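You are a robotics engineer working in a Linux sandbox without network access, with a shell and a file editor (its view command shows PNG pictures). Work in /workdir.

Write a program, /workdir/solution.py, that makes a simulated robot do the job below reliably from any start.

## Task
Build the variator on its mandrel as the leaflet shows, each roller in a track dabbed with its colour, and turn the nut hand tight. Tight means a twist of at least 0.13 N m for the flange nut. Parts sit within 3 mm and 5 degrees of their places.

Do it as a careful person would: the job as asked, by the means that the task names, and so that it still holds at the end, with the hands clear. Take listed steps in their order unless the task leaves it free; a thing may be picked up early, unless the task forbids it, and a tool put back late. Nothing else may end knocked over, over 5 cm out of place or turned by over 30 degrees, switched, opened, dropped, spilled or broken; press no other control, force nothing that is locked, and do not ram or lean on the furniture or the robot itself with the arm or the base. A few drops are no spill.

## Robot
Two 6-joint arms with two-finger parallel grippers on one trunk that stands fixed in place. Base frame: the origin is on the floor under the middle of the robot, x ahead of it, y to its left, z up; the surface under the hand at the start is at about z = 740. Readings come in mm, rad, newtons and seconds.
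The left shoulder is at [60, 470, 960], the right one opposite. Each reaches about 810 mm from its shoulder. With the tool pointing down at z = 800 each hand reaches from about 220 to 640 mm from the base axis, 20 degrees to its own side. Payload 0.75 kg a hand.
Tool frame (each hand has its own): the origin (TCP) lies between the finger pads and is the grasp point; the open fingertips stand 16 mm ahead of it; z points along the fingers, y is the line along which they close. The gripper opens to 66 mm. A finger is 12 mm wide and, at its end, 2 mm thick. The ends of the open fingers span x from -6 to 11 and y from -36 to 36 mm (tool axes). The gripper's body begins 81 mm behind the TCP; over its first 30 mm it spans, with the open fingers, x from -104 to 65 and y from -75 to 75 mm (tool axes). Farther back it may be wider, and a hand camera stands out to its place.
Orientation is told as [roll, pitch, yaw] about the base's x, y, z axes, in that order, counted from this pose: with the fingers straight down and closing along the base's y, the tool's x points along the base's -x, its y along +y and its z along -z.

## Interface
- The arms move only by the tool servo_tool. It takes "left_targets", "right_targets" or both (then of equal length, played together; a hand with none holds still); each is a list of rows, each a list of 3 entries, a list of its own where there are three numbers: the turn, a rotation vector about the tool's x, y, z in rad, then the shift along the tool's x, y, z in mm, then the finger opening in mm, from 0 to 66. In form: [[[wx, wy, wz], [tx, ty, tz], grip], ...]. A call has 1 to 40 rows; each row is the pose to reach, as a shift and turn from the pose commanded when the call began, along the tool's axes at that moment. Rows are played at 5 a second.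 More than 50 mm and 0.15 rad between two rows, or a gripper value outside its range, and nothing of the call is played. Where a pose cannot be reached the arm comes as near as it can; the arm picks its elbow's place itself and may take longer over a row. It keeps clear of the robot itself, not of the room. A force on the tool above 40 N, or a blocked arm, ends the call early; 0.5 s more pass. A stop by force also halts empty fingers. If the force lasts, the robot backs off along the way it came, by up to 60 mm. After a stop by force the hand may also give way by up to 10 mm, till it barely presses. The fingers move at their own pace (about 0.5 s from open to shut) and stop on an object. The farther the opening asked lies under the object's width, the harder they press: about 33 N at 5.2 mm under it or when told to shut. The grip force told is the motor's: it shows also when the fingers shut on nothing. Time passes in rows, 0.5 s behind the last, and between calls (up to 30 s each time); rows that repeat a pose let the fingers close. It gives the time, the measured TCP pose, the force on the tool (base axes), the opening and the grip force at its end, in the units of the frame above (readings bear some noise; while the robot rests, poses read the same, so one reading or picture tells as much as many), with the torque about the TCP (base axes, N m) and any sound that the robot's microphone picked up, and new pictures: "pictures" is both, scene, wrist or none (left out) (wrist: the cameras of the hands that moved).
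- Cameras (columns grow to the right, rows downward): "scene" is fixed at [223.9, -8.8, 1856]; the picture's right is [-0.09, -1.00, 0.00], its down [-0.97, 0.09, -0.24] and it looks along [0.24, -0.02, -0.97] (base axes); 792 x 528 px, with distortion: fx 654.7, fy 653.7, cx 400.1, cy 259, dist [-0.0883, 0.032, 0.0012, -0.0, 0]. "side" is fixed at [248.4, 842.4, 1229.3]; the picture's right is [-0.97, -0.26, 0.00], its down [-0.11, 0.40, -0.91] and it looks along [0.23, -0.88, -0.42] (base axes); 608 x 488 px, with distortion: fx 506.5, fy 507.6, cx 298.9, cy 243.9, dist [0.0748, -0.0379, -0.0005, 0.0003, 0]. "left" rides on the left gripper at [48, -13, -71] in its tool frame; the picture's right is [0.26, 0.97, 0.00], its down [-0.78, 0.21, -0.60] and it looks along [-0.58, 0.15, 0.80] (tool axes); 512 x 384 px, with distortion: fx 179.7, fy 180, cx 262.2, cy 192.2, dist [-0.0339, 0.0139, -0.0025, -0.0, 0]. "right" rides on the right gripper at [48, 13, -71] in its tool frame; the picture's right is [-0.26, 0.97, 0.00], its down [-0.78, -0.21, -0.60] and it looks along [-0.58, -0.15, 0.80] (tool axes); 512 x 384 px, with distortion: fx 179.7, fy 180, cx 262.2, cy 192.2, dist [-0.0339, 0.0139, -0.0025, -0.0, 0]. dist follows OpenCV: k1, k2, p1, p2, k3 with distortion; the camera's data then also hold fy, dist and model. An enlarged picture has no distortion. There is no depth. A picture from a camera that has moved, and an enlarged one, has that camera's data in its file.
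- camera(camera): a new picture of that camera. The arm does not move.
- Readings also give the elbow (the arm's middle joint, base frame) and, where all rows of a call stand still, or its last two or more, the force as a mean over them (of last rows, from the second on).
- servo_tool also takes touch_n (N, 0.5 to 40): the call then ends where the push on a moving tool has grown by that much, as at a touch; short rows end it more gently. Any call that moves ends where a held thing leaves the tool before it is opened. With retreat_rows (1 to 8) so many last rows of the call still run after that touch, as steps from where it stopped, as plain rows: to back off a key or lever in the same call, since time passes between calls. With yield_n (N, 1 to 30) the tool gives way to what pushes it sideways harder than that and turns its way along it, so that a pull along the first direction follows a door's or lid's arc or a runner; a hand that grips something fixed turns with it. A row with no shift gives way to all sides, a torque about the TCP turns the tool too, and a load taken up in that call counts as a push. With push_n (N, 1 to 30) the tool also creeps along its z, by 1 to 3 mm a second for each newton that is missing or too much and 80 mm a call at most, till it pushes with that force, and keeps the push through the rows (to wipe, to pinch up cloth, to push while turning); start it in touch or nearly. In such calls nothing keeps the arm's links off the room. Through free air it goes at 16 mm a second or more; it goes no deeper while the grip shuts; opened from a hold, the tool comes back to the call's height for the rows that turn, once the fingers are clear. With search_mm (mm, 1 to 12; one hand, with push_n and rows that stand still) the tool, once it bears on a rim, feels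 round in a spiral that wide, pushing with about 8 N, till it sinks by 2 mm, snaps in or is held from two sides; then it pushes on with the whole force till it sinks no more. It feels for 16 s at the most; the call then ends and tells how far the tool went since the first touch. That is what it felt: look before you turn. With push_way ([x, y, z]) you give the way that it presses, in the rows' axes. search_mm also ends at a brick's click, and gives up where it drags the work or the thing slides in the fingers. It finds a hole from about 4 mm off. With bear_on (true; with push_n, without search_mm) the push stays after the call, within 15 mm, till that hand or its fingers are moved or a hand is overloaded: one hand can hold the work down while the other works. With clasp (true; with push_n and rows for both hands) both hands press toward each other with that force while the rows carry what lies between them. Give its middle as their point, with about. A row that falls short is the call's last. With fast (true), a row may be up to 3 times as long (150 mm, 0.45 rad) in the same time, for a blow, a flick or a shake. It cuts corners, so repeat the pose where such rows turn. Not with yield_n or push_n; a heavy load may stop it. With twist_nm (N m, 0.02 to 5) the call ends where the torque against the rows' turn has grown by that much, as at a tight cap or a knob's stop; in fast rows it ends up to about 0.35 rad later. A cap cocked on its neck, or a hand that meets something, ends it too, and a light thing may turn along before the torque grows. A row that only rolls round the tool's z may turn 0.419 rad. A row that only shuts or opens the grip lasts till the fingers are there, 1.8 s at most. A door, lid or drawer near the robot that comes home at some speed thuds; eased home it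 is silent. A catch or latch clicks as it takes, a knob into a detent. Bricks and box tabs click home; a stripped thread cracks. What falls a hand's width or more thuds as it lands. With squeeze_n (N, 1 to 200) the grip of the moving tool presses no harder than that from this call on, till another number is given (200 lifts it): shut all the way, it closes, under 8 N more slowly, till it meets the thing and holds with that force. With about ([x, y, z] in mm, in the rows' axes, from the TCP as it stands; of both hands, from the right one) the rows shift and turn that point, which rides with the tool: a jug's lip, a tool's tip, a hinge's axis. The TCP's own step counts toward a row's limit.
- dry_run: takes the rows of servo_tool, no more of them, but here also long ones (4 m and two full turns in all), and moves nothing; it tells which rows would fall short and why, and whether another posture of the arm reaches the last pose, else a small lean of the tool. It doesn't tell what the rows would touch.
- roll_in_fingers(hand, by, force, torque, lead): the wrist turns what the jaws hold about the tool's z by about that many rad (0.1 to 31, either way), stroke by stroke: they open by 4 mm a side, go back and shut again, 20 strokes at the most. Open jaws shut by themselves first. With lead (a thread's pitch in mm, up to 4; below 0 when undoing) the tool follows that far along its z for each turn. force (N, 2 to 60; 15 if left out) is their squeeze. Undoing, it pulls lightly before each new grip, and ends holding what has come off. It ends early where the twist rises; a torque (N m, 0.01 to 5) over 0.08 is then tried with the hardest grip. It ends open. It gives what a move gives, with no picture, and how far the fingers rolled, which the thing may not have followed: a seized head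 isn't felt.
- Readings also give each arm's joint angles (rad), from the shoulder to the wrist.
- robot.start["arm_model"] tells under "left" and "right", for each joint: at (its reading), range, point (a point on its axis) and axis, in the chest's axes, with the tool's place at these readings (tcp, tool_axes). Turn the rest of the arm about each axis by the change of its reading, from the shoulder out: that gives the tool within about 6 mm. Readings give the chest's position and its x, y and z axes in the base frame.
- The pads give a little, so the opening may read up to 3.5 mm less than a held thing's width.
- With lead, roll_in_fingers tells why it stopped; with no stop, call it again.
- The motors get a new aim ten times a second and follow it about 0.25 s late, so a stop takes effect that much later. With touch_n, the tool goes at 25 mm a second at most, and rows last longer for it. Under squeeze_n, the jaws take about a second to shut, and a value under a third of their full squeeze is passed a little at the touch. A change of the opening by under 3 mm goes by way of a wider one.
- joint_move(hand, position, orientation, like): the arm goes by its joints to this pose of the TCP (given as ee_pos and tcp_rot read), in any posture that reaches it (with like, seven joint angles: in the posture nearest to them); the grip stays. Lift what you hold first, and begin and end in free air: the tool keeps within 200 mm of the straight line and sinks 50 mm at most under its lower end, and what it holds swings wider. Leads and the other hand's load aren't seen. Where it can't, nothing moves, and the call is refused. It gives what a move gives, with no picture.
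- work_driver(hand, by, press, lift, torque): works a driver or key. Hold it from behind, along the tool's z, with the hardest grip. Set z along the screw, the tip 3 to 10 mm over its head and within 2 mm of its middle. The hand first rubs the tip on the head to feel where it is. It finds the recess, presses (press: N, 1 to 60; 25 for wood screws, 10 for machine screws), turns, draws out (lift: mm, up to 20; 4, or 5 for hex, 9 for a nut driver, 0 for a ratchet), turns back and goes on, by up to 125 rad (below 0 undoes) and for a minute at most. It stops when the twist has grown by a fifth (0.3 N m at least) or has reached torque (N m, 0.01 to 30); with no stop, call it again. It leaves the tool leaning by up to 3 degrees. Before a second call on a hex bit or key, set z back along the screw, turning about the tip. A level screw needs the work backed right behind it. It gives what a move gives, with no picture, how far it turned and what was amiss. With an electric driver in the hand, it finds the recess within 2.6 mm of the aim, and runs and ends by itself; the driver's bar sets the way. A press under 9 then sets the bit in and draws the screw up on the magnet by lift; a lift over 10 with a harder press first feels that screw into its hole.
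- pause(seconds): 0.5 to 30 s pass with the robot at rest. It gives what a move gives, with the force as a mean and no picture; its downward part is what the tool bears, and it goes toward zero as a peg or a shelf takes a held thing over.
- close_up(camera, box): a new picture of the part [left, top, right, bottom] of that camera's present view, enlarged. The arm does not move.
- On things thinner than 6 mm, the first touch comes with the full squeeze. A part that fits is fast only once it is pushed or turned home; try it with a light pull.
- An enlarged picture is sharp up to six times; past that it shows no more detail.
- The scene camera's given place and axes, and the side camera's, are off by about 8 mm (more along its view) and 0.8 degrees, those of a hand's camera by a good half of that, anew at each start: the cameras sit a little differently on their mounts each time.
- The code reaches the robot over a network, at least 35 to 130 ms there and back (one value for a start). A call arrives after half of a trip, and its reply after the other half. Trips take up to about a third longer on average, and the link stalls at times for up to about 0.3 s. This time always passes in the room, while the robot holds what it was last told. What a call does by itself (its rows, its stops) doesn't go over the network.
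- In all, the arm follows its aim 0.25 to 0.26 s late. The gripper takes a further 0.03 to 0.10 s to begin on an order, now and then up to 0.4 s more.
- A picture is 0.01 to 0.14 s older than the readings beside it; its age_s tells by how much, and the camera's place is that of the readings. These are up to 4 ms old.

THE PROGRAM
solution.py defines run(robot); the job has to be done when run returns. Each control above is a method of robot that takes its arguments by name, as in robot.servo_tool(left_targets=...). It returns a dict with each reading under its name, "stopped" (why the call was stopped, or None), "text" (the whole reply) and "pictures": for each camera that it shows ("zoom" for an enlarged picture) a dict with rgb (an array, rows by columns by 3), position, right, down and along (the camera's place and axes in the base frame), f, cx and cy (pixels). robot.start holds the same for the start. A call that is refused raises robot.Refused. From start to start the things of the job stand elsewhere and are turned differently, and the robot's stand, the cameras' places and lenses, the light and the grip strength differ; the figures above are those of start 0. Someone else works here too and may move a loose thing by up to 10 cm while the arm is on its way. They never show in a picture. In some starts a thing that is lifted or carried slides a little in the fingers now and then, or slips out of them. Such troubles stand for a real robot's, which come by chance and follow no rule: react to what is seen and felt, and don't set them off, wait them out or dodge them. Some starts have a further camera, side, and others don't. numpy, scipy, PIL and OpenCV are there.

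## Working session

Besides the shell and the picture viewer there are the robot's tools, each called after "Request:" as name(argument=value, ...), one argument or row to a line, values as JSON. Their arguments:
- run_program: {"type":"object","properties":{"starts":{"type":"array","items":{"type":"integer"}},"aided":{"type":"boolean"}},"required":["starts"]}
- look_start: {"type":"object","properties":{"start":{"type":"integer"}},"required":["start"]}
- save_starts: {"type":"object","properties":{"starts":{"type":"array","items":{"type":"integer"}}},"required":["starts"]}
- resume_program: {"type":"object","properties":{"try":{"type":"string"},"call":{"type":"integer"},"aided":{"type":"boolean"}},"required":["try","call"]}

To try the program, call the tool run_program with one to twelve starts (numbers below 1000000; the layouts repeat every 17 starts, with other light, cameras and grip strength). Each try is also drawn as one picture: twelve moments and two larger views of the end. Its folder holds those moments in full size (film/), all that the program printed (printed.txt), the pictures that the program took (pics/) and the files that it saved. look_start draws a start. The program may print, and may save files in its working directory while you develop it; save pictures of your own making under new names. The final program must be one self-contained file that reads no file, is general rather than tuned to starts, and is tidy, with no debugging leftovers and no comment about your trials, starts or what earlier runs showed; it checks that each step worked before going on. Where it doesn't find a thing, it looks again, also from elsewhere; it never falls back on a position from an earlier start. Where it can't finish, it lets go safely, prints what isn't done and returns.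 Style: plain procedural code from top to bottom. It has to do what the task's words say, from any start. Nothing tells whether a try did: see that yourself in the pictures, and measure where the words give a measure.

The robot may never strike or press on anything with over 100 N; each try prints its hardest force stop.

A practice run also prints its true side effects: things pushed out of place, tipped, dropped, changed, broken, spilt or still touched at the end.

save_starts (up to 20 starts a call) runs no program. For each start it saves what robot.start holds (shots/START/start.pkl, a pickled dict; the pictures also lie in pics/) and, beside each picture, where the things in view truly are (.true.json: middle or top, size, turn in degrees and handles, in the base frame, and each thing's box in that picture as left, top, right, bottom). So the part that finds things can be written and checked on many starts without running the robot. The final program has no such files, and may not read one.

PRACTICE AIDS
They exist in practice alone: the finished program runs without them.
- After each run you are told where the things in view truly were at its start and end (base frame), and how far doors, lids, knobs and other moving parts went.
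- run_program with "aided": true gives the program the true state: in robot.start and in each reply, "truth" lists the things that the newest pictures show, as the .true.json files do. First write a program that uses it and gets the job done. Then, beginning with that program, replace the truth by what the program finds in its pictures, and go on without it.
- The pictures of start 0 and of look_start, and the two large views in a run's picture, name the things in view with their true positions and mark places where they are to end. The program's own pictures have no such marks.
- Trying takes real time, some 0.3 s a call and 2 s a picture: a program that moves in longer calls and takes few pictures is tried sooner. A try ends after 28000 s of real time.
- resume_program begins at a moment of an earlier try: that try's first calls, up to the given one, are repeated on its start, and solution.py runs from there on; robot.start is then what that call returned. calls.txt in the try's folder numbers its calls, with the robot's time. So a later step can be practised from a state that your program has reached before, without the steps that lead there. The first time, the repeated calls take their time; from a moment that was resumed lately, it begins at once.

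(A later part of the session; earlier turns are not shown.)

```bash
cd /workdir && cat dev/d_arm.py dev/g_move.py dev/k_run.py dev/z_log.py
```

```text
# ---------------------------------------------------------------- moving the arms

# q: the joints as read; lead: how far their aims lie ahead of them; way: how each last turned.
ARM = {h: dict(way=np.zeros(6), lead=np.zeros(6), grip=66.0, held=None) for h in HANDS}
JOINT_STEP = np.array([0.1, 0.09, 0.11, 0.14, 0.14, 0.2])
STILL = np.array([1e-4, 1e-4, 2e-4, 4e-4, 4e-4, 2e-3])


class Setback(Exception):
    """A step did not go as planned."""


def take_in(reply):
    for h in HANDS:
        if h + "_ee_pos" in reply:
            R = Rotation.from_euler("xyz", reply[h + "_tcp_rot"]).as_matrix() @ DOWN
            ARM[h].update(q=inverse(h, pose(reply[h + "_ee_pos"], R)), width=reply[h + "_width"], force=np.array(reply[h + "_ft_force"]))
    return reply


def lag(q, way):
    """How far the joints' aims have to lead them, against weight and friction, when they turn the given ways."""
    load = (0.9 * UPPER * np.sin(q[1] + CRANK) + 0.5 * FORE * np.sin(q[1] + q[2])) / 400 - 0.9
    return (np.array([0, -22 - 18 * load, -11.5 - 12 * load, 0, 0, 0]) + way * np.array([4, 13.8 + 9 * load, 7, 2.7, 1.8, 4.3])) / 1000


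def steps_between(h, q0, q1, stride, pace=1.0):
    T0, T1 = forward(h, np.array([q0, q1]))
    swing = np.arccos(np.clip((np.trace(T0[:3, :3].T @ T1[:3, :3]) - 1) / 2, -1, 1))
    return int(np.ceil(max(1e-6, np.linalg.norm(T1[:3, 3] - T0[:3, 3]) / stride, swing / 0.14 / pace, (np.abs(q1 - q0) / JOINT_STEP).max() / pace)))


def play(h, aims, **options):
    """Sends joint aims as rows of the servo; steps that are too long are split."""
    arm = ARM[h]
    origin = last = arm["q"] + arm["lead"]
    rows, todo = [], list(aims)
    while todo:
        if steps_between(h, last, todo[0], 48) > 1:
            todo.insert(0, (last + todo[0]) / 2)
        else:
            last = todo.pop(0)
            rows.append(last)
    for k in range(0, len(rows), 40):
        steps = inv(forward(h, origin)) @ forward(h, np.array(rows[k:k + 40]))
        targets = [[rotvec(D[:3, :3]).tolist(), D[:3, 3].tolist(), float(arm["grip"])] for D in steps]
        reply = take_in(W["robot"].servo_tool(**{h + "_targets": targets}, **options))
        origin = rows[k:k + 40][-1]
        if reply["stopped"]:
            arm["way"], arm["lead"] = np.zeros(6), lag(arm["q"], 0)
            return reply
    arm["lead"] = np.clip(origin - arm["q"], lag(arm["q"], -1), lag(arm["q"], 1))
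    return reply


def follow(h, path, stride=35, pace=0.9, **options):
    """Leads the joints through a path of readings."""
    arm = ARM[h]
    aims, last, lead, moving = [], arm["q"], arm["lead"], False
    for q in path:
        moving = np.abs(q - last) > STILL
        arm["way"] = np.where(moving, np.sign(q - last), arm["way"])
        n = steps_between(h, last, q, stride, pace)
        for k in range(1, n + 1):
            at = last + (q - last) * moving * k / n
            lead = np.where(moving, lag(at, arm["way"]), lead)
            aims.append(at + lead)
        last = at
    before = arm["q"]
    reply = play(h, aims + aims[-1:], **options)
    if not reply["stopped"]:
        driven = moving & ((len(path) > 1) | ((arm["q"] - before) * arm["way"] > 4 * STILL))
        arm["lead"] = np.where(driven, lag(arm["q"], arm["way"]), arm["lead"])
    return reply


def stay(h, rows, **options):
    return play(h, [ARM[h]["q"] + ARM[h]["lead"]] * rows, **options)


def set_fingers(h, opening):
    ARM[h]["grip"] = float(np.clip(opening, 0, 66))
    return stay(h, 3)


# ---------------------------------------------------------------- keeping clear of things on the way

MAIN, LEAST_STEP = [0, 1, 2, 4], np.array([0, 5, 5, 0, 5, 0]) / 1000
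PARKED = {h: pose([330, y, 1020], DOWN) for h, y in zip(HANDS, (400, -400))}
BODY = np.array([(x, y, -81, 4) for x in (-22, -11, 0, 11, 22) for y in np.linspace(-76, 76, 13)]
                + [(x, y, -108, 5) for x in (-22, 22) for y in (-76, -50, 50, 76)]
                + [(x, y, z, 5) for x, z in ((45, -83), (54, -77), (62, -70), (69, -82), (55, -93), (34, -90)) for y in (-24, -8, 8, 24)]
                + [(x, y, z, 5) for x, z in ((-99, -102), (-108, -122), (-77, -110), (-55, -119), (-38, -125)) for y in (-22, -7, 7, 22)]
                + [(0, 0, z, 45) for z in (-135, -165, -200)], float)


def hand_points(opening):
    """Points on the hand, each with the gap that it needs."""
    s = np.array([0, 2, 4, 7, 10, 14, 19, 25, 32, 40, 50, 62, 75, 88])[:, None, None, None]
    across, outer, side = np.linspace(0, 1, 5)[:, None, None], np.array([0, 1])[:, None], np.array([-1, 1])
    wide = np.minimum(s, 72)
    x = -1.26 - 0.369 * wide + across * (10 + 0.561 * wide)
    y = side * (opening / 2 - 0.09 + 0.105 * s + outer * np.minimum(1.74 + 0.351 * s, 22))
    return np.vstack([np.stack(np.broadcast_arrays(x, y, 15.19 - s, 0.2 + 0.035 * s), -1).reshape(-1, 4), BODY])


def part_points(part):
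    """Points on a part, in its own frame."""
    return np.vstack([part["shape"]["hull"], part["shape"]["X"][::4]])


def clearance(poses, points, solids, floor=True):
    """The least gap to spare between points that ride on any of the poses and the things around."""
    poses = np.reshape(poses, (-1, 4, 4))
    X = points[:, :3] @ np.swapaxes(poses[:, :3, :3], 1, 2) + poses[:, None, :3, 3]
    needed = points[:, 3] if points.shape[1] > 3 else np.zeros(len(points))
    return (gaps(X.reshape(-1, 3), solids, 14 + needed.max(), floor).reshape(X.shape[:2]) - needed).min()


def strain(h, T):
    """How awkward tool poses are for an arm; infinite where it does not reach them."""
    q0, q1, q2, q3, q4, q5 = np.moveaxis(joints_for(h, T), -1, 0)
    bend = q2 - CRANK
    ok = (bend > 0.47) & (bend < 2.5) & (np.abs(q0) < 1.9) & (q1 < 1.215) & (np.abs(q3) < 1.9) & (q4 > 0.3) & (q4 < 2.05) & (np.abs(q5) < 2.85)
    cost = 6 * (1 + T[..., 2, 2]) + 6 * np.maximum(0.85 - bend, 0) + 20 * np.maximum(0.6 - bend, 0)
    cost += 60 * np.maximum(q1 - 1.16, 0) + 3 * np.maximum(0.6 - q4, 0) + 0.4 * q3 ** 2 + 0.1 * q5 ** 2
    return np.where(ok, cost, np.inf)


def within_reach(h, T):
    """The pose, drawn in toward the shoulder as far as it has to be."""
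    wrist = T[:3, 3] - HAND * T[:3, 2] - SHOULDER[h]
    beyond = np.hypot(*wrist[:2]) - np.sqrt(592 ** 2 - wrist[2] ** 2)
    return shifted(T, -max(beyond, 0) * unit(wrist * [1, 1, 0]))


def plumb(h, T, rise):
    """The joints along the way straight up from a pose."""
    return [joints_for(h, within_reach(h, shifted(T, z * UP))) for z in np.linspace(0, rise, int(abs(rise) / 18) + 2)]


def here(h):
    return tool_pose(h, ARM[h]["q"])


def go_on(reply):
    if reply["stopped"]:
        raise Setback(reply["stopped"])
    if any(arm["held"] and arm["width"] < arm["held"]["width"] - 2 for arm in ARM.values()):
        raise Setback("a part slipped in the fingers")
    return reply


def go(h, path, **options):
    return go_on(follow(h, path, **options))


def is_parked(h):
    return np.linalg.norm(here(h)[:3, 3] - PARKED[h][:3, 3]) < 60


def travel(h, T, **options):
    """Moves one hand to a pose, once the other is out of the way."""
    for other in HANDS:
        if other != h and not is_parked(other):
            carry(other, PARKED[other])
    return carry(h, T, **options)


def carry(h, T, **options):
    """Up, across and down, no higher than the things between require."""
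    start, part = here(h), ARM[h]["held"]
    points, solids = hand_points(ARM[h]["width"]), others(part)
    if part:
        points = np.vstack([points, np.insert(apply(part["in_hand"], part_points(part)), 3, 0, 1)])
    for z in np.arange(max(start[2, 3], T[2, 3]), 1200, 15):
        rise, fall = plumb(h, start, z - start[2, 3]), plumb(h, T, z - T[2, 3])[::-1]
        across = np.linspace(rise[-1], fall[0], 2 * steps_between(h, rise[-1], fall[0], 30) + 1)
        poses = tool_pose(h, across)
        ends = min(clearance(poses[[0, -1]], points, solids), 12)
        if z > 1020 or (ends > 4 and clearance(poses, points, solids) > ends - 2):
            break
    path = rise[1:] * int(z > start[2, 3] + 2) + fall[:1] + fall[1:] * int(z > T[2, 3] + 2)
    return go(h, path, stride=28 if part else 40, **options)


def settle(h, T, point):
    """Brings a point of the tool down to where it is at the pose T; gives what is missing.

    The joints stick, and more so when they turn back, so each keeps its way through the last two steps."""
    arm, goal = ARM[h], joints_for(h, T)
    step = goal - joints_for(h, shifted(T, 5 * UP))
    way = np.where(np.abs(step) > 0.002, np.sign(step), np.where(arm["way"] < 0, -1, 1))
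    step[MAIN] = (way * np.maximum(np.abs(step), LEAST_STEP))[MAIN]
    aside = np.array([0.003 * way[0], 0, 0, 0, 0, 0])
    path = plumb(h, shifted(T, 20 * UP), max(here(h)[2, 3] - T[2, 3] - 20, 0))[-2:0:-1]
    go(h, [q - 2 * aside for q in path] + [goal - 4 * step - 2 * aside, goal - 2 * step - aside], stride=12)
    weight, aimed = 1 / np.array([0.2, 0.2, 0.3, 0.01, 0.01, 0.01]), arm["q"]
    for target in (tool_pose(h, goal - step * [0, 1, 1, 1, 1, 1]), T):
        miss = mismatch(target, tool_pose(h, aimed + 1e-4 * np.eye(7, 6, -1)), point)
        if miss[0, 2] > 14:
            break
        J, change = ((miss[1:] - miss[0]).T / 1e-4)[:, MAIN], np.zeros(6)
        bounds = np.where(way[MAIN] > 0, 0, -np.inf), np.where(way[MAIN] < 0, 0, np.inf)
        change[MAIN] = lsq_linear(J * weight[:, None], -miss[0] * weight, bounds, method="bvls").x
        go_on(play(h, [arm["q"] + arm["lead"] + change] * 2, touch_n=25))
        aimed = (aimed + change + arm["q"]) / 2
    return mismatch(here(h), T, point)[:3]


# ---------------------------------------------------------------- taking pictures

def zoom(h, box):
    picture = W["robot"].close_up(camera=h, box=[int(b) for b in box])["pictures"]["zoom"]
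    return dict(hand_view(h, picture), n=picture["n"])  #D
    return hand_view(h, picture)


def look(h, X, radius):
    """An enlarged picture of what lies within the radius of a point."""
    lens = W["lens", h]
    u, depth = project(dict(lens, T=here(h) @ mount(h)), np.array(X, float))
    off = (u - lens["c"]) / lens["f"]
    u = lens["c"] + lens["f"] * off * (1 - 0.025 * min(off @ off, 4))
    half = np.clip(lens["f"] * radius / max(depth, radius) * np.sqrt(1 + off @ off), 32, 186) * np.array([4 / 3, 1])
    u = np.clip(u, half + 1, lens["size"] - half - 1)
    return zoom(h, np.r_[u - half, u + half])


def viewpoint(h, X, distance, lowest, earlier=(), spare=20):
    """A pose from which a hand's camera has a good view of a point, unlike the earlier ones: (cost, pose)."""
    facing = np.arctan2(*(X - SHOULDER[h])[1::-1])
    yaw, tilt, far = (a.ravel() for a in np.meshgrid(facing + np.radians(np.arange(-90, 91, 15)), np.radians([-15, 0, 15, 30, 42]), [1, 1.25, 1.6, 2, 2.6]))
    R = tool_axes(yaw, tilt)
    eye = CAL[h]["mount"][:3, 3]
    sight = R @ unit(np.array([-0.17, -0.006 * eye[1], 1.0]))
    poses = pose(X - sight * (far * distance)[:, None] - R @ eye, R)
    cost = 0.5 * strain(h, poses) + 5 * np.log(far) + 3 * (1 + sight[:, 2]) + np.where(poses[:, 2, 3] < lowest, np.inf, 0)
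    for T in earlier:
        cost += 5 * np.exp(-(np.linalg.norm(poses[:, :3, :3] - T[:3, :3], axis=(1, 2)) / 0.9) ** 2)
    points, solids = hand_points(66), others()
    if LEAFLET["T"] is None:
        cost[poses[:, 0, 3] > 560] = np.inf
    ring = X + 14 * np.array([(1, 0, 0), (0, 1, 0), (-1, 0, 0), (0, -1, 0)])
    around = [(m, T) for m, T in solids if np.linalg.norm(apply(T, m["middle"]) - X) > 30]
    best = np.inf, None
    for k in np.argsort(cost):
        if cost[k] >= best[0]:
            break
        if clearance(poses[k], points + [0, 0, 0, spare], solids) > 0:
            blocked = sum(hidden(m, apply(inv(T), ring), apply(inv(T) @ poses[k], eye)) for m, T in around if m["radius"] > 20) > 0
            best = min(best, (cost[k] + 4 * np.mean(blocked), poses[k]), key=lambda b: b[0])
    return best


def go_to_see(X, distance, earlier, lowest=830):
    """Brings the hand that can do it best to a new viewpoint, which joins the earlier ones; gives that hand."""
    rated = {h: viewpoint(h, X, distance, lowest, earlier, 60 if ARM[h]["held"] else 20) for h in HANDS}
    h = min(HANDS, key=lambda h: rated[h][0] + 1.5 * is_parked(h) + 3 * bool(ARM[h]["held"]))
    if rated[h][1] is None:
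        raise Setback("no hand can get a view of the place")
    earlier.append(rated[h][1])
    travel(h, earlier[-1])
    if ARM[h]["width"] < 55 and not ARM[h]["held"]:
        set_fingers(h, 66)
    return h


def run(robot):
    robot = Logged(robot)  #D
    W["robot"] = robot
    take_in(robot.start)
    for h in HANDS:
        picture = robot.start["pictures"][h]
        W["lens", h] = dict(f=picture["f"], c=np.array([picture["cx"], picture["cy"]]), size=np.array([512, 384]))
        note_mount(h, robot.start)
    try:
        survey()
        checkpoint("survey")  #D
        build()
    except (Setback, robot.Refused) as trouble:
        print("Stopped:", trouble)
        get_clear()
    withdraw()
    undone = [p["kind"]["name"] for p in PARTS if not p["seated"]] + ["tightening the nut"] * (not W.get("tight"))
    print("Not done: " + ", ".join(undone) if undone else "The variator is built and the nut is tight.")


import pickle, time, os


class Logged:
    def __init__(self, robot):
        self.robot, self.start, self.Refused, self.n, self.calls, self.t = robot, robot.start, robot.Refused, 0, 0, 0
        self.keep('start', {}, robot.start)

    def keep(self, tag, kw, r):
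        d = {k: v for k, v in r.items() if k not in ('pictures',)}
        self.t = r.get('time_s', self.t)
        d['pictures'] = {c: {k: v for k, v in p.items() if k != 'rgb'} for c, p in r.get('pictures', {}).items()}
        d.update(tag=tag, args=kw, files={}, call=self.calls, cpu=time.process_time(), wall=time.time())
        for c, p in r.get('pictures', {}).items():
            if c == 'zoom':
                self.n += 1
                d['files'][c] = f = 'v%03d.png' % self.n
                cv2.imwrite(f, p['rgb'][..., ::-1], [cv2.IMWRITE_PNG_COMPRESSION, 1])
                p['n'] = self.n
        pickle.dump(d, open('log.pkl', 'ab'))

    def __getattr__(self, name):
        def call(**kw):
            r = getattr(self.robot, name)(**kw)
            self.calls += 1
            self.keep(name, kw, r)
            return r
        return call


def state():
    return dict(CAL=CAL, ARM={h: dict(a, held=None if a['held'] is None else [p is a['held'] for p in PARTS].index(True)) for h, a in ARM.items()},
                W={k: v for k, v in W.items() if k != 'robot' and k != 'table'},
                sightings=[dict(s, thing=[t is s['thing'] for t in THINGS].index(True)) for s in SIGHTINGS],
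                things=[{k: v for k, v in t.items() if k not in ('shape', 'kind', 'views')} for t in THINGS])


def restore(s):
    for h in HANDS:
        CAL[h].update(s['CAL'][h]); ARM[h].update(s['ARM'][h])
        if ARM[h]['held'] is not None: ARM[h]['held'] = PARTS[ARM[h]['held']]
    W.update(s['W'])
    for t, u in zip(THINGS, s['things']): t.update(u)
    SIGHTINGS[:] = [dict(u, thing=THINGS[u['thing']]) for u in s.get('sightings', [])]
    W['table'] = s.get('table')


def resume(robot, path):
    robot = Logged(robot)
    restore(pickle.load(open(path, 'rb')))
    W['robot'] = robot
    robot.calls = int(path[-8:-4])
    return robot


def say(*a):
    r = W['robot']
    line = ' '.join(np.array2string(np.asarray(x, float), precision=2, suppress_small=True, max_line_width=200) if isinstance(x, (np.ndarray, list, tuple, float, np.floating)) else str(x) for x in a)
    open('trace.txt', 'a').write('%4d %5.0f %s\n' % (r.calls, r.t, line))


def note(tag, v, items, score, **kw):
    r = W['robot']
    say(tag, 'v%s' % (v or {}).get('n', ''), score)
    if v is not None and 'n' in v:
        pickle.dump(dict(tag=tag, n=v['n'], call=r.calls, score=score, view={k: x for k, x in v.items() if isinstance(k, str) and k not in ('rgb', 'fingers')},
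                         items=[([i for i, t in enumerate(THINGS) if t['shape'] is m][0], T) for m, T in items], things=[t['T'] for t in THINGS], **kw), open('notes.pkl', 'ab'))
    elif v is not None:
        cv2.imwrite('map%03d.png' % r.calls, (v['rgb'] // 64).astype(np.uint8)[..., ::-1])


def checkpoint(tag):
    say('CHECKPOINT', tag, 'cpu', time.process_time())
    pickle.dump(dict(state(), table=W.get('table')), open('ck%04d.pkl' % W['robot'].calls, 'wb'))
```

```bash
cd /workdir && cat dev/i_do.py
```

```text
# ---------------------------------------------------------------- watching the parts and the work

def alike(k, poses, T):
    """Of the poses and those that look the same for a kind of part, the one nearest to T."""
    poses = (np.reshape(poses, (-1, 1, 4, 4)) @ k["same"]).reshape(-1, 4, 4)
    best = poses[np.linalg.norm(mismatch(T, poses, k["shape"]["middle"]) * [1, 1, 1, 20, 20, 20], axis=1).argmin()]
    return best @ pose(R=rz(yaw_of(inv(best) @ T))) if k["round"] else best


def apart(part, T):
    """By how many mm a pose differs from the one believed for a part."""
    return np.linalg.norm(mismatch(part["T"], T, part["shape"]["middle"]) * [1, 1, 1, 25, 25, 25])


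def see_loose(h, part):
    """Looks at a part that lies under the hand and corrects its pose; gives by how much."""
    k, X = part["kind"], middle_of(part)
    v = look(h, X, k["shape"]["radius"] + 12)
    score, T = match([v], k, [part["T"]], 8, others(part))
    if score < 0.62:
        score, T = max((score, T), match([v], k, rest_guesses(k, X), 14, others(part)), key=lambda r: r[0])
    note("loose " + k["name"], v, [(k["shape"], T)], score)  #D
    if score < 0.48:
        part.update(T=None, last=X)
        raise Setback("the " + k["name"] + " is not where it was")
    T = alike(k, T, part["T"])
    say("  moved", mismatch(part["T"], T, k["shape"]["middle"]) * [1, 1, 1, 57, 57, 57])  #D
    change, part["T"] = apart(part, T), T
    return change


def see_held(h):
    """Looks how the part sits in the fingers; gives by how much that differs from what was believed."""
    part = ARM[h]["held"]
    k, m = part["kind"], part["shape"]
    part["T"] = here(h) @ part["in_hand"]
    v = look(h, middle_of(part), m["radius"] + 7)
    part["T"], solids = v["tool"] @ part["in_hand"], others(part)
    axes = np.kron(np.eye(2), v["tool"][:3, :3])
    belief = axes @ np.diag(1 / np.r_[1.5, 0.4, 1.5, np.radians([2, 8, 3])] ** 2) @ axes.T
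    starts = [part["T"] @ pose(R=rz(np.radians(a))) for a in ((0, -5, 5) if k is GEAR else (0,))]
    score, T = best_fit([v], m, starts, solids, belief, share=0.4)
    for pivots, reach in ((np.arange(-30, 31, 5), 6), (np.arange(-105, 106, 7.5), 12)):
        if score < 0.55:
            pad = apply(v["tool"], part["grip"]["pad"])
            guesses = [nudge(G, np.r_[0, 0, 0, a * v["tool"][:3, 1]], pad) for G in starts for a in np.radians(pivots)]
            found = [G for _, G in search(v, m, guesses, reach, solids, 3)[:6]] or starts
            better, G = best_fit([v], m, found, solids, belief / 4, share=0.4)
            if better > max(score + 0.03, 0.35 + 0.01 * min(apart(part, alike(k, G, part["T"])), 15)):
                score, T = better, G
    note("held " + k["name"], v, [(m, T)], score)  #D
    part["unseen"] = (part["unseen"] + 1) * (score < 0.35)
    if part["unseen"]:
        return 0.0
    T = alike(k, T, part["T"])
    say("  slid", mismatch(part["in_hand"], inv(v["tool"]) @ T, m["middle"]) * [1, 1, 1, 57, 57, 57], "width", ARM[h]["width"])  #D
    change = apart(part, T)
    part.update(T=T, in_hand=inv(v["tool"]) @ T)
    part["grip"] = dict(part["grip"], G=inv(part["in_hand"]))
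    return change


def move_with(thing, T, riders):
    step = T @ np.linalg.inv(thing["T"])
    for t in [thing] + riders:
        t["T"] = step @ t["T"]


def move_work(T):
    """Takes the mandrel, with all that is on it, to stand at T."""
    move_with(MANDREL, T, [p for p in PARTS if p["seated"]])


def see_work(h):
    """Looks at the mandrel and what turns on it, and corrects the poses of those that are in sight."""
    v, scores = look(h, apply(MANDREL["T"], [0, 0, 70]), 85), []
    for thing in [MANDREL] + [p for p in PARTS if p["seated"] and is_any(p["kind"], PULLEY, PLATE)]:
        m, solids = thing["shape"], others(thing)
        if len(seen_edges(v, m, thing["T"], solids)[0]) < 60:
            continue
        if thing is MANDREL:
            score, T = best_fit([v], m, [thing["T"]], solids, spread(1, 0.2, 0.03, 1), share=0)
        else:
            score, T = best_fit([v], m, [thing["T"] @ pose(R=rz(a)) for a in np.radians([0, -3, 3, -7, 7])], solids, spread(0.6, 0.2, 0.3, 5), share=0)
        note("work " + thing.get("kind", dict(name="mandrel"))["name"], v, [(m, T)], score)  #D
        say("  off", mismatch(thing["T"], T, np.zeros(3)) * [1, 1, 1, 57, 57, 57])  #D
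        scores.append(score)
        if score > 0.45 and thing is MANDREL:
            move_work(T)
        elif score > 0.45:
            off = (T - MANDREL["T"])[:3, 3] * [1, 1, 0]
            move_work(shifted(MANDREL["T"], unit(off) * max(np.linalg.norm(off) - 0.8, 0)))
            move_with(thing, T, [p for p in parts_of(ROLLER if thing["kind"] is PULLEY else SLIDER) if p["seated"]])
    if max(scores, default=1) < 0.45:
        W["work in doubt"] = True
        raise Setback("the mandrel is not where it was")
    return v


def read_dabs():
    """Notes which colour each track of the seated pulley face is dabbed with."""
    face, blueness, earlier = parts_of(PULLEY)[0], np.zeros(6), []
    while np.count_nonzero(blueness) < 5 and len(earlier) < 4:
        v = see_work(go_to_see(middle_of(face), 190, earlier, 900))
        for n, a in enumerate(TRACKS):
            X = apply(face["T"] @ pose(R=rz(a)), DAB + 2.2 * np.array([(0, 0, 0), (0, 1, 0), (0, -1, 0), (0.74, 0, 0.68), (-0.74, 0, -0.68)]) + 0.2 * UP)
            X = X[in_sight(v, X, others())]
            if len(X) > 1:
                blueness[n] += np.diff(tint(np.median(sample(v, project(v, X)[0][None])[0], 0)))[0]
    say("dabs", blueness)  #D
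    face["dabs"] = ["blue" if b > np.median(blueness) else "yellow" for b in blueness]


def is_home(k, T, goal):
    miss = mismatch(goal, alike(k, T, goal), k["shape"]["middle"])
    askew = np.linalg.norm(miss[3:] if k is SLIDER else np.cross(T[:3, 2], goal[:3, 2]))
    return np.hypot(*miss[:2]) < 3 and abs(miss[2]) < 2.5 and askew < 0.11


def see_seated(h, part, felt):
    """Looks whether a part has reached its seat. One look will do if the hand has felt it go down, else it takes two sides."""
    k, m = part["kind"], part["shape"]
    goal, earlier, views = part["goal"], [here(h)], []
    for n in range(3):
        if n or not felt:
            h = go_to_see(apply(goal, m["middle"]), 130 + m["radius"], earlier)
        if is_any(k, ROLLER, SLIDER):
            see_work(h)
            goal = alike(k, goals_for(part), goal)
        X, solids = apply(goal, m["middle"]), others(part)
        views.insert(0, look(h, X, m["radius"] + (12 if felt and not n else 35)))
        shrink, score = int(np.clip(pixels_per_mm(views[0], goal) * 0.6, 1, 6)), 0
        if felt:
            starts = [goal @ pose(R=rz(a)) for a in (0, -0.06, 0.06)]
            starts += [T for _, T in search(views[0], m, starts[:1], 2.5, solids, shrink)]
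            score, T = best_fit(views[:1], m, starts, solids, spread(1, 1, 0.7, 5), share=0.25)
        if n and not (score > 0.45 and is_home(k, T, goal)):
            guesses = [L for z in np.arange(0, k["mouth"] - k["seat"] + 5, 4) for L in leaning(shifted(goal, z * UP), 0.3, X + z * UP)]
            starts = [goal] + [T for _, T in search(views[0], m, guesses, 10, solids, shrink)[:6]]
            score, T = best_fit(views, m, starts, solids, spread(3, 3, 8, 15), share=0.25)
            part["T"] = T if score > 0.55 else None
        if score:  #D
            note("seated " + k["name"], views[0], [(m, T)], score)  #D
            say("  off", mismatch(goal, T, m["middle"]) * [1, 1, 1, 57, 57, 57])  #D
        if score > (0.56 if n and k is SLIDER else 0.45) and is_home(k, T, goal):
            return part.update(T=T, seated=True)


# ---------------------------------------------------------------- handling the parts

def rise(h, height, **options):
    return go(h, plumb(h, here(h), height)[1:], stride=15, **options)


def descend(h, T, point, near=1.3, above=1.5, then_creep=False):
    """Brings the tool down to a pose, and tries anew where it lands too far to the side or above.

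    Before creeping on, a pent-up force in the joints counts as a miss too, since it pushes the tool aside when they break loose."""
    for n in range(6):
        miss = settle(h, T, point)
        aside = np.hypot(*miss[:2]) + then_creep * 0.2 * max(np.hypot(*ARM[h]["force"][:2]) - 4, 0)
        say("  settled", miss, ARM[h]["force"])  #D
        if aside < near + 0.15 * n and -above - 0.15 * n < miss[2] < 1.5 + 0.25 * n:
            return
    if miss[2] < -above - 1.5:
        raise Setback("the hand met something on its way down")


def creep(h, point, to, guided=(0, 0), via=None):
    """Lets a point of the tool creep down toward a place till it meets something; gives how far above the place it ends.

    guided: between these heights above the place it goes on even where it is slowed."""
    arm = ARM[h]
    while True:
        at, lead = apply(here(h), point), arm["lead"]
        left = at[2] - to[2]
        way = via - at if via is not None and at[2] > via[2] + 6 else np.append((to - at)[:2], -np.clip(left, 15, 25))
        rows = int(np.clip(left / 3 + 2, 3, 8 if left < guided[1] else 4))
        go_on(stay(h, rows, push_n=4.5, push_way=(unit(way) @ forward(h, arm["q"] + lead)[:3, :3]).tolist()))
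        arm["lead"] = lead
        went = at[2] - apply(here(h), point)[2]
        say("  crept to", apply(here(h), point) - to, "force", arm["force"])  #D
        if left - went < -1.5 or went < (0.4 if guided[0] < left - went < guided[1] else 1.4 * rows - 1):
            return left - went


def close_on(h, grip):
    set_fingers(h, 0)
    say("  closed", ARM[h]["width"], "for", grip["width"])  #D
    if not (2 if "rough" in grip else grip["width"] - 4.5) < ARM[h]["width"] < grip["width"] + 2.5:
        raise Setback("the fingers did not close on the part")


def way_out(part):
    """The shift to the side that a part needs before it can be lifted past its neighbours."""
    solids = [(p["shape"], p["T"]) for p in PARTS if p is not part and p["T"] is not None and not p["seated"]]
    shifts = [np.zeros(3)] + [8 * rz(a)[:, 0] for a in np.arange(8) * np.pi / 4]
    room = [clearance(shifted(part["T"], d + np.arange(2, 30, 1.5)[:, None] * UP), part_points(part), solids, floor=False) for d in shifts]
    return shifts[0 if room[0] > 0 else np.argmax(room)]


def pick(part, leg):
    """Takes a part up, unless a close look shows that it needs another grip."""
    h, grip = leg["hand"], leg["grip"]
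    ARM[h]["grip"] = min(leg["opening"], 66)
    travel(h, within_reach(h, shifted(part["T"] @ grip["G"], 40 * UP)))
    if see_loose(h, part) > 3.5:
        return
    descend(h, part["T"] @ grip["G"], grip["pad"])
    close_on(h, grip)
    in_hand = inv(here(h)) @ part["T"]
    in_hand[1, 3] = inv(grip["G"])[1, 3]
    part.update(in_hand=in_hand, grip=grip, width=ARM[h]["width"], origin=middle_of(part), goal=None, unseen=0)
    ARM[h]["held"] = part
    aside = way_out(part)
    if aside.any():
        go(h, [joints_for(h, shifted(here(h), aside + UP))], stride=4)
    rise(h, 35)
    if "rough" not in grip:
        see_held(h)


def let_go(h, opening, height):
    part, ARM[h]["held"] = ARM[h]["held"], None
    if part:
        part.update(T=None, last=apply(here(h) @ part["in_hand"], part["shape"]["middle"]))
    set_fingers(h, opening)
    reply = follow(h, plumb(h, here(h), height)[1:], stride=15)
    if reply["stopped"]:
        get_clear()


def put_aside(part, leg):
    """Puts the held part down on the table, to be taken up another way."""
    h, k = leg["hand"], part["kind"]
    part["goal"] = None
    travel(h, within_reach(h, shifted(leg["to"] @ inv(part["in_hand"]), 35 * UP)))
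    if see_held(h) > 3.5:
        return
    point = apply(part["in_hand"], k["shape"]["middle"])
    descend(h, shifted(leg["to"] @ inv(part["in_hand"]), (leg["lift"] + 1.3) * UP), point, 2.5)
    let_go(h, leg["release"], 40)
    R = min((leg["to"][:3, :3] @ R.T for R, _ in k["rests"]), key=lambda R: -R[2, 2])
    part["T"] = resting(k["shape"], turn(np.cross(R[:, 2], UP)) @ leg["to"][:3, :3], part["last"])


def put_down(h):
    """Feels what a hand holds down onto a free spot of the table, however it hangs in the fingers."""
    part = ARM[h]["held"]
    pad, opening, options = part["grip"]["pad"], min(ARM[h]["width"] + 9, 66), []
    below = (apply(here(h), pad) - apply(here(h) @ part["in_hand"], part["shape"]["hull"]))[:, 2].max()
    for X in free_spots(part) or [part["origin"]]:
        for n, R in enumerate((here(h)[:3, :3], DOWN)):
            for T in [pose(X + below * UP - R @ pad, R) for R in rz(np.arange(12) * np.pi / 6) @ R]:
                options.append((strain(h, column(T, 60)).max() + 15 * n, T))
    options = sorted((o for o in options if o[0] < np.inf), key=lambda o: o[0])
    if not options:
        raise Setback("no place to put the " + part["kind"]["name"] + " down")
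    T = next((T for _, T in options if clearance(column(T, 60), hand_points(opening), others(part), floor=False) > 0), options[0][1])
    travel(h, shifted(T, (part["shape"]["radius"] + 10) * UP))
    creep(h, pad, apply(T, pad) - below * UP)
    let_go(h, opening, 50)
    part["goal"] = None


def lower_onto(h, part, goal, offset):
    """Lowers the held part toward its goal, aimed off by an offset outward and sideways; gives how far above the goal it stops."""
    k, m = part["kind"], part["shape"]
    foot = apply(inv(goal), np.append(apply(goal, m["middle"])[:2], apply(goal, m["hull"])[:, 2].min()))
    outward = unit((apply(goal, foot) - MANDREL["T"][:3, 3]) * [1, 1, 0] + [1e-3, 0, 0])
    offset = offset[0] * outward + offset[1] * np.cross(UP, outward)
    over, notch = shifted(goal, offset + (k["mouth"] - k["seat"] + 2.5) * UP), None
    if k is SLIDER:
        plate = parts_of(PLATE)[0]["T"]
        over = shifted(over, -0.8 * outward)
        goal = alike(k, [plate @ pose(R=rz(n * THIRD)) @ pose([44.5, 0, k["seat"] - PLATE["seat"]]) for n in range(3)], goal)
        notch = apply(goal, foot) + offset + 7.5 * UP
    descend(h, over @ inv(part["in_hand"]), apply(part["in_hand"], foot), 0.6 if is_any(k, ROLLER, SLIDER) else 1, 5, True)
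    return creep(h, apply(part["in_hand"], foot), apply(goal, foot), (k["drop"], k["mouth"] - k["seat"] - 5), notch)


def fit_on(part, leg):
    """Lowers the held part onto its seat and lets it go; where it catches, tries a little to the side."""
    h, k = leg["hand"], part["kind"]
    part["goal"] = leg["to"]
    for n, offset in enumerate(((0, 0), (0, 0), (0, 0.7), (0, -0.7), (-1, 0), (1, 0), (0, 1.4), (0, -1.4))):
        travel(h, within_reach(h, shifted(leg["to"] @ inv(part["in_hand"]), rise_over(k) * UP)))
        slid = see_held(h)
        see_work(h)
        goal = part["goal"] = alike(k, goals_for(part), leg["to"])
        if part["unseen"] > 1:
            break
        if slid > 3.5 or np.linalg.norm((goal - leg["to"])[:3, 3]) > 5:
            return
        left = lower_onto(h, part, goal, offset)
        say("  left", left, "lift", leg["lift"])  #D
        if left < k["drop"] or (n > 3 and left < leg["lift"] + 1.5):
            let_go(h, leg["release"], max(40, 150 + TABLE - apply(here(h), part["grip"]["pad"])[2]))
            see_seated(h, part, True)
            if not part["seated"]:
                raise Setback("the " + k["name"] + " is not in its seat")
            return
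    put_down(h)
    raise Setback("the " + k["name"] + " does not go down")


def spin(angle):
    """Turns the pulley face on its boss, so that the next place to fill comes within reach."""
    plate = parts_of(PLATE)[0]
    part, holds = (plate, PLATE["grips"]) if plate["seated"] else (parts_of(PULLEY)[0], RIM_GRIPS)
    stroke = plan_stroke(part, holds, angle)
    h, grip = stroke["hand"], stroke["grip"]
    say("spin", h, np.degrees(stroke["angle"]), "of", np.degrees(angle))  #D
    ARM[h]["grip"] = stroke["opening"]
    travel(h, within_reach(h, shifted(part["T"] @ grip["G"], 35 * UP)))
    see_work(h)
    descend(h, part["T"] @ grip["G"], grip["pad"])
    close_on(h, grip)
    start = here(h)
    go(h, list(joints_for(h, about_shaft(np.linspace(0, stroke["angle"], int(abs(stroke["angle"]) / 0.07) + 2)[1:]) @ start)))
    spin_model(yaw_of(here(h) @ inv(start)))
    let_go(h, stroke["opening"], 35)
    see_work(h)
```

```bash
cd /workdir && cat dev/j_job.py; head -20 p2.py p1.py; cat dv.py
```

```text
# ---------------------------------------------------------------- turning the nut

PITCH, FLAT = 1.5, np.pi / 3
NUT_HOME, TWIST = 128.5, 0.2


def see_nut(h):
    """Looks how the nut stands on the thread; gives its height on the mandrel."""
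    nut = parts_of(NUT)[0]
    v = look(h, middle_of(nut), 24)
    starts = [shifted(nut["T"], z * UP) @ pose(R=rz(a)) for z in (0, 2.5) for a in np.radians([0, -15, 15, 30])]
    score, T = best_fit([v], nut["shape"], starts, others(nut, MANDREL), spread(0.5, 2, 3, 15), share=0.2)
    note("nut", v, [(nut["shape"], T)], score)  #D
    T = alike(NUT, T, nut["T"])
    say("  nut at", (inv(MANDREL["T"]) @ T)[:3, 3], "tilt", np.degrees(T[:2, 2]), "yaw", np.degrees(yaw_of(T)), "believed", np.degrees(yaw_of(nut["T"])))  #D
    if score < 0.4:
        raise Setback("the nut is not to be seen on the thread")
    nut["T"] = pose(np.append(MANDREL["T"][:2, 3], T[2, 3]), rz(yaw_of(T)))
    return T[2, 3] - MANDREL["T"][2, 3]


def swing(h, T, first, last, pace=1.0, **options):
    """Swings the tool along the thread from one angle to another, counted from the pose T."""
    angles = np.linspace(first, last, int(abs(last - first) / 0.135 / pace) + 2)[1:]
    poses = about_shaft(angles) @ shifted(T, (PITCH * angles / (2 * np.pi))[:, None] * UP)
    return follow(h, list(joints_for(h, poses)), pace=1, **options)


def grasp_nut(h, T, pad, angle):
    """Closes the fingers on the nut's flats at the pose T, coming from where the last stroke has left them."""
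    if angle < -0.5:
        go_on(swing(h, T, angle, -0.2))
        go_on(swing(h, T, -0.2, 0))
    for _ in range(3):
        miss = mismatch(here(h), T, pad)
        if np.hypot(*miss[:2]) > 2.2 or abs(miss[2]) > 2 or np.linalg.norm(miss[3:]) > 0.07:
            descend(h, T, pad, 1.6)
        set_fingers(h, 0)
        say("  closed", ARM[h]["width"], mismatch(here(h), T, pad)[:3])  #D
        if 14.5 < ARM[h]["width"] < 18.5:
            return
        set_fingers(h, 35)
        rise(h, 10)
    raise Setback("the fingers did not close on the nut")


def tighten():
    """Runs the nut down stroke by stroke. It is tight when it stands at the foot of the thread and withstands a twist in a further stroke."""
    nut = parts_of(NUT)[0]
    stroke = plan_stroke(nut, SPANNER_GRIPS, -3.3)
    h, grip, end = stroke["hand"], stroke["grip"], stroke["angle"]
    say("TIGHTEN", h, np.degrees(end), (nut["T"] @ grip["G"])[:3, 2])  #D
    ARM[h]["grip"] = 35
    top = nut["T"] @ grip["G"]
    travel(h, within_reach(h, shifted(top, 35 * UP)))
    see_work(h)
    height, angle, stuck, withstood = see_nut(h), 0, False, 0
    for _ in range(60):
        if W["robot"].t > 2000:  #D
            break  #D
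        top = shifted(top, apply(nut["T"] @ grip["G"], grip["pad"]) - apply(top, grip["pad"]))
        start = -((np.arctan2(top[1, 1], top[0, 1]) - yaw_of(nut["T"]) + 0.05) % FLAT) + 0.05
        grasp_nut(h, about_shaft(start) @ top, grip["pad"], angle - start)
        length = 0.45 if stuck else max(start - end, 0.45)
        if height < NUT_HOME + 1.5 and not 0.25 < length % FLAT < 0.8:
            # The nut looks the same after a sixth of a turn, so only such a stroke shows whether it has followed.
            length -= (length - 0.8) % FLAT
        before, yaw = here(h), yaw_of(nut["T"])
        reply = swing(h, before, 0, -length, 0.35 if stuck else 1, twist_nm=TWIST)
        turned = wrap(yaw_of(here(h) @ inv(before)) + 2.5) - 2.5
        say("  turned", np.degrees([start, turned]), reply["stopped"], reply[h + "_ft_force"], reply[h + "_wrist_torque"], ARM[h]["width"])  #D
        angle = start + turned
        nut["T"] = about_shaft(turned) @ shifted(nut["T"], PITCH * turned / (2 * np.pi) * UP)
        set_fingers(h, 35)
        height = see_nut(h)
        twisted = "torque" in (reply["stopped"] or "")
        withstood = (withstood + 1 + 2 * twisted) * (stuck and abs(wrap(yaw_of(nut["T"]) - yaw, FLAT)) < 0.15)
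        stuck = bool(reply["stopped"]) or abs(wrap(yaw_of(nut["T"]) - yaw - turned, FLAT)) > 0.17
        if withstood >= 3 and height < NUT_HOME + 1.5:
            W["tight"] = True
            return rise(h, 60)
        if withstood > 8:
            break
    raise Setback("the nut does not come tight")


# ---------------------------------------------------------------- setbacks

def get_clear():
    """Notes a part that has left the fingers, and draws the hands up."""
    for h in HANDS:
        arm, part = ARM[h], ARM[h]["held"]
        if is_parked(h) and not part:
            continue
        stay(h, 3)
        tips = apply(here(h), [3.7, 0, 15.2])
        on_work = MANDREL["T"] is not None and np.linalg.norm((tips - MANDREL["T"][:3, 3])[:2]) < 25 and tips[2] < TABLE + 138
        if part and arm["width"] < (part["width"] - 2 if on_work else 1.5):
            part.update(T=None, last=tips)
            arm["held"] = None
            set_fingers(h, part["width"] + 3)
        elif part:
            part["width"] = arm["width"]
        elif arm["grip"] == 0:
            set_fingers(h, arm["width"] + 6)
        follow(h, plumb(h, here(h), np.clip(TABLE + 170 - tips[2], 20, 100))[1:], stride=15)


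def find_work():
    """Finds the mandrel anew, near its last place."""
    m, earlier = MANDREL["shape"], []
    for _ in range(4):
        X = MANDREL["T"][:3, 3] + 45 * UP
        v = look(go_to_see(X, 270, earlier, 935), X, 190)
        loaded = [(p["shape"], inv(MANDREL["T"]) @ p["T"]) for p in PARTS if p["seated"]]
        found = search(v, m, [MANDREL["T"] @ pose(R=rz(a)) for a in np.radians(np.arange(-45, 46, 3))], 120, shrink=3)
        score, T = max((best_fit([v], m, [T], [(s, T @ on) for s, on in loaded], spread(5, 0.2, 0.03, 5), share=0.1)
                        for T in [MANDREL["T"]] + [T for _, T in found[:4]]), key=lambda r: r[0])
        note("find work", v, [(m, T)], score)  #D
        if score > 0.5:
            W["work in doubt"] = False
            return move_work(T)
    raise Setback("the mandrel was not found again")


def find_again(k):
    """Looks for the missing parts of a kind: where they were last, then over the whole table."""
    for part in parts_of(k):
        if part["T"] is None and part["goal"] is not None and np.linalg.norm((part["last"] - MANDREL["T"][:3, 3])[:2]) < 70:
            see_seated(HANDS[int(is_parked("left"))], part, False)
        if part["T"] is None and part["last"] is not None:
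            examine(np.append(part["last"][:2], TABLE + 9), 45, [k])
    if is_any(k, *missing_kinds()):
        views = overview()
        find_parts(views, map_of(views))
    if is_any(k, *missing_kinds()):
        raise Setback("the " + k["name"] + " was not found")


# ---------------------------------------------------------------- the job

def advance(k):
    """Does the next thing that brings a part of this kind nearer to its seat."""
    if k is ROLLER and "dabs" not in parts_of(PULLEY)[0]:
        return read_dabs()
    for h in HANDS:
        part = ARM[h]["held"]
        if part:
            leg = dict(cost=np.inf) if "rough" in part["grip"] else plan(part, goals_for(part), (h, part["grip"]))
            say("PUT", k["name"], h, leg.get("home"), leg["cost"], leg.get("lift"), leg.get("release"))  #D
            if leg["cost"] == np.inf:
                return put_down(h)
            return fit_on(part, leg) if leg["home"] else put_aside(part, leg)
    if is_any(k, *missing_kinds()):
        return find_again(k)
    move = next_move(k)
    say("MOVE", k["name"], move.get("hand"), move["cost"], len(move.get("legs", [])), move.get("opening"))  #D
    if move["cost"] == np.inf:
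        raise Setback("no way to take the " + k["name"])
    return spin(move["turn"]) if "turn" in move else pick(move["part"], move)


def build():
    """Seats the parts in the leaflet's order and tightens the nut; after a setback it gets clear and tries anew."""
    setbacks = 0
    for _ in range(150):
        k = next((p["kind"] for p in PARTS if not p["seated"]), None)
        checkpoint(k["name"] if k else "tighten")  #D
        if W["robot"].t > 2000:  #D
            raise Setback("out of time")  #D
        try:
            if W.get("work in doubt"):
                find_work()
            elif k:
                advance(k)
            else:
                return tighten()
        except Setback as setback:
            say("SETBACK", setback)  #D
            setbacks += 1
            if setbacks > 6:  #D
                raise  #D
            if setbacks > 20:
                raise
            get_clear()
    raise Setback("too many steps")


def withdraw():
    """Puts down what is held and takes the hands away."""
    for _ in range(4):
        try:
            for h in HANDS:
                if ARM[h]["held"]:
                    put_down(h)
            for h in HANDS:
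                if not is_parked(h) and not ARM[h]["held"]:
                    carry(h, PARKED[h])
        except Setback:
            get_clear()
==> p2.py <==
from p1 import *
def name_of(t): return t['kind']['name'] if 'kind' in t else 'mandrel' if t is MANDREL else 'leaflet' if t is LEAFLET else 'board' if t is not THINGS[0] else 'robot'
def culprit(poses,pts,part=None):
    r=[(clearance(poses,pts,[(t['shape'],t['T'])],floor=False),name_of(t)) for t in THINGS if t['T'] is not None and t is not part]+[(clearance(poses,pts,[]),'table')]
    c=min(r); return '%s %.1f'%(c[1],c[0])
def seat_before(k):
    for kk in KINDS[:[x is k for x in KINDS].index(True)]:
        for p in parts_of(kk):
            p['T']=goals_for(p)[0]; p['seated']=True
            if kk is PULLEY: p['dabs']=['blue','yellow']*3
def why(L,k,i=0):
    setup(L); seat_before(k); p=parts_of(k)[i]
    print('== L',L,k['name'],middle_of(p),'z axis',p['T'][:3,2],'x axis',p['T'][:3,0],'dist',[int(np.linalg.norm((SHOULDER[h]-middle_of(p))[:2])) for h in HANDS])
    c=rate_grips(p['T'][None],k['grips'],np.array([TABLE]),40)[:,0]
    from collections import Counter
    for hi,h in enumerate(HANDS):
        ok=[];bad=Counter()
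        for g in np.flatnonzero(np.isfinite(c[hi])):
            G=k['grips'][g]; T=p['T']@G['G']
            if np.isfinite(room_to_take(p,p["T"],T,G)[0]): ok.append((G['width'],tl(dict(grip=G),p['T']),int(np.degrees(np.arccos(-G['G'][2,2])))))

==> p1.py <==
from nt import *
import dv
RUNS={0:'018_start51',1:'018_start52',2:'015_start36',3:'017_start37',4:'017_start38',5:'017_start39',6:'017_start40',7:'017_start41',8:'018_start59',9:'017_start43',10:'017_start44',11:'018_start45',12:'018_start46',13:'018_start47',14:'018_start48',15:'018_start49',16:'018_start50'}
def setup(L):
    load_ck(rd(RUNS[L]))
    if L==1: parts_of(BOSS)[0]['T']=pose([528.5,206,740])
    if L==4: parts_of(GEAR)[0]['T']=BOARDS['right']['T']@STANDS['right'][0][1]
    if L==10: parts_of(PULLEY)[0]['T']=pose([567,295,749])
    if L==16: parts_of(BOSS)[0]['T']=pose([393,352,740])
    if L==9: parts_of(NUT)[0]['T']=pose(apply(BOARDS['left']['T'],[14,-8,9]))
    if L==7: parts_of(SLIDER)[2]['T']=pose(apply(BOARDS['right']['T'],[104,-94,9]),rz(np.radians(67)))
def tl(leg,T):
    R=(T@leg['grip']['G'])[:3,:3]; return int(round(np.degrees(np.arctan2(R[2,0],-R[2,2]))))
if __name__=='__main__':
  for L in map(int,sys.argv[1:]):
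    setup(L); print('layout',L); t00=time.process_time()
    for k in KINDS:
        if os.environ.get('ONLY') and k['name'][-3:] not in os.environ['ONLY']:
            for p in parts_of(k):
                p['T']=goals_for(p)[0]; p['seated']=True; p['dabs']=['blue','yellow']*3
import sys,glob,pickle,time
import numpy as np,cv2
from lg import load_log
from mont import mont
np.set_printoptions(linewidth=200,suppress=True,precision=2)
import os
for f in ('a_base','b_shape','c_fit','e_parts','e_world','d_arm','f_calib','g_move','g_survey','h_find','h_plan','i_do'):
    if os.path.exists(f'/workdir/dev/{f}.py'): exec(compile(open(f'/workdir/dev/{f}.py').read(),f'dev/{f}.py','exec'))
camT=camera_pose
def raw(v): return (v['rgb']//64).astype(np.uint8)
def draw(v,items,scale=1,others=()):
    im=cv2.resize(np.ascontiguousarray(raw(v)[...,::-1]),None,fx=scale,fy=scale,interpolation=cv2.INTER_CUBIC)
    for m,T in items:
        X,D=seen_edges(v,m,T,others)
        if len(X)==0: continue
        u,n,_=edge_lines(v,apply(T,X),D@T[:3,:3].T); o,w=match_edges(v,u,n,1.0)
        for p,ww in zip(u,w): cv2.circle(im,tuple((((p+0.5)*scale-0.5)*16).astype(int)),14,(0,255,0) if ww>0.4 else (255,0,255),-1,cv2.LINE_AA,4)
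    cv2.putText(im,v.get('name',''),(3,14),0,0.5,(0,0,255),1)
    return im
def rundir(s): return glob.glob(f'/workdir/runs/01[34]_start{s}')[0]
def load_survey(s):
    run=rundir(s); L=load_log(run); V={}
    SIGHTINGS.clear()
    for h in HANDS:
        CAL[h].update(error=np.zeros(18), belief=np.diag(ERROR_SPREAD ** -2), expected=np.zeros(18))
        d=[d for d in L if d['tag']=='servo_tool' and h in d['pictures']][0]
        CAL[h]['mount']=inv(pose(d[h+'_ee_pos'],Rotation.from_euler('xyz',d[h+'_tcp_rot']).as_matrix()@DOWN))@camT(d['pictures'][h])
    for d in L:
        if d['tag']=='servo_tool': take_in(d)
        if d['tag']=='close_up':
            kind,h=d['label'].split(); p=dict(d['pictures']['zoom']); p['rgb']=cv2.imread(run+'/'+d['files']['zoom'])[...,::-1]
            v=hand_view(h,p); v['name']=f"{s}/{d['files']['zoom'][1:4]}"; V.setdefault(kind,[]).append(v)
    return V,L[0]['truth']
def truth_pose(t): return shifted(pose(t['centre'],rz(np.radians(t['yaw']))),[0,0,-t['size'][2]/2])
def note(*a,**k): pass
```

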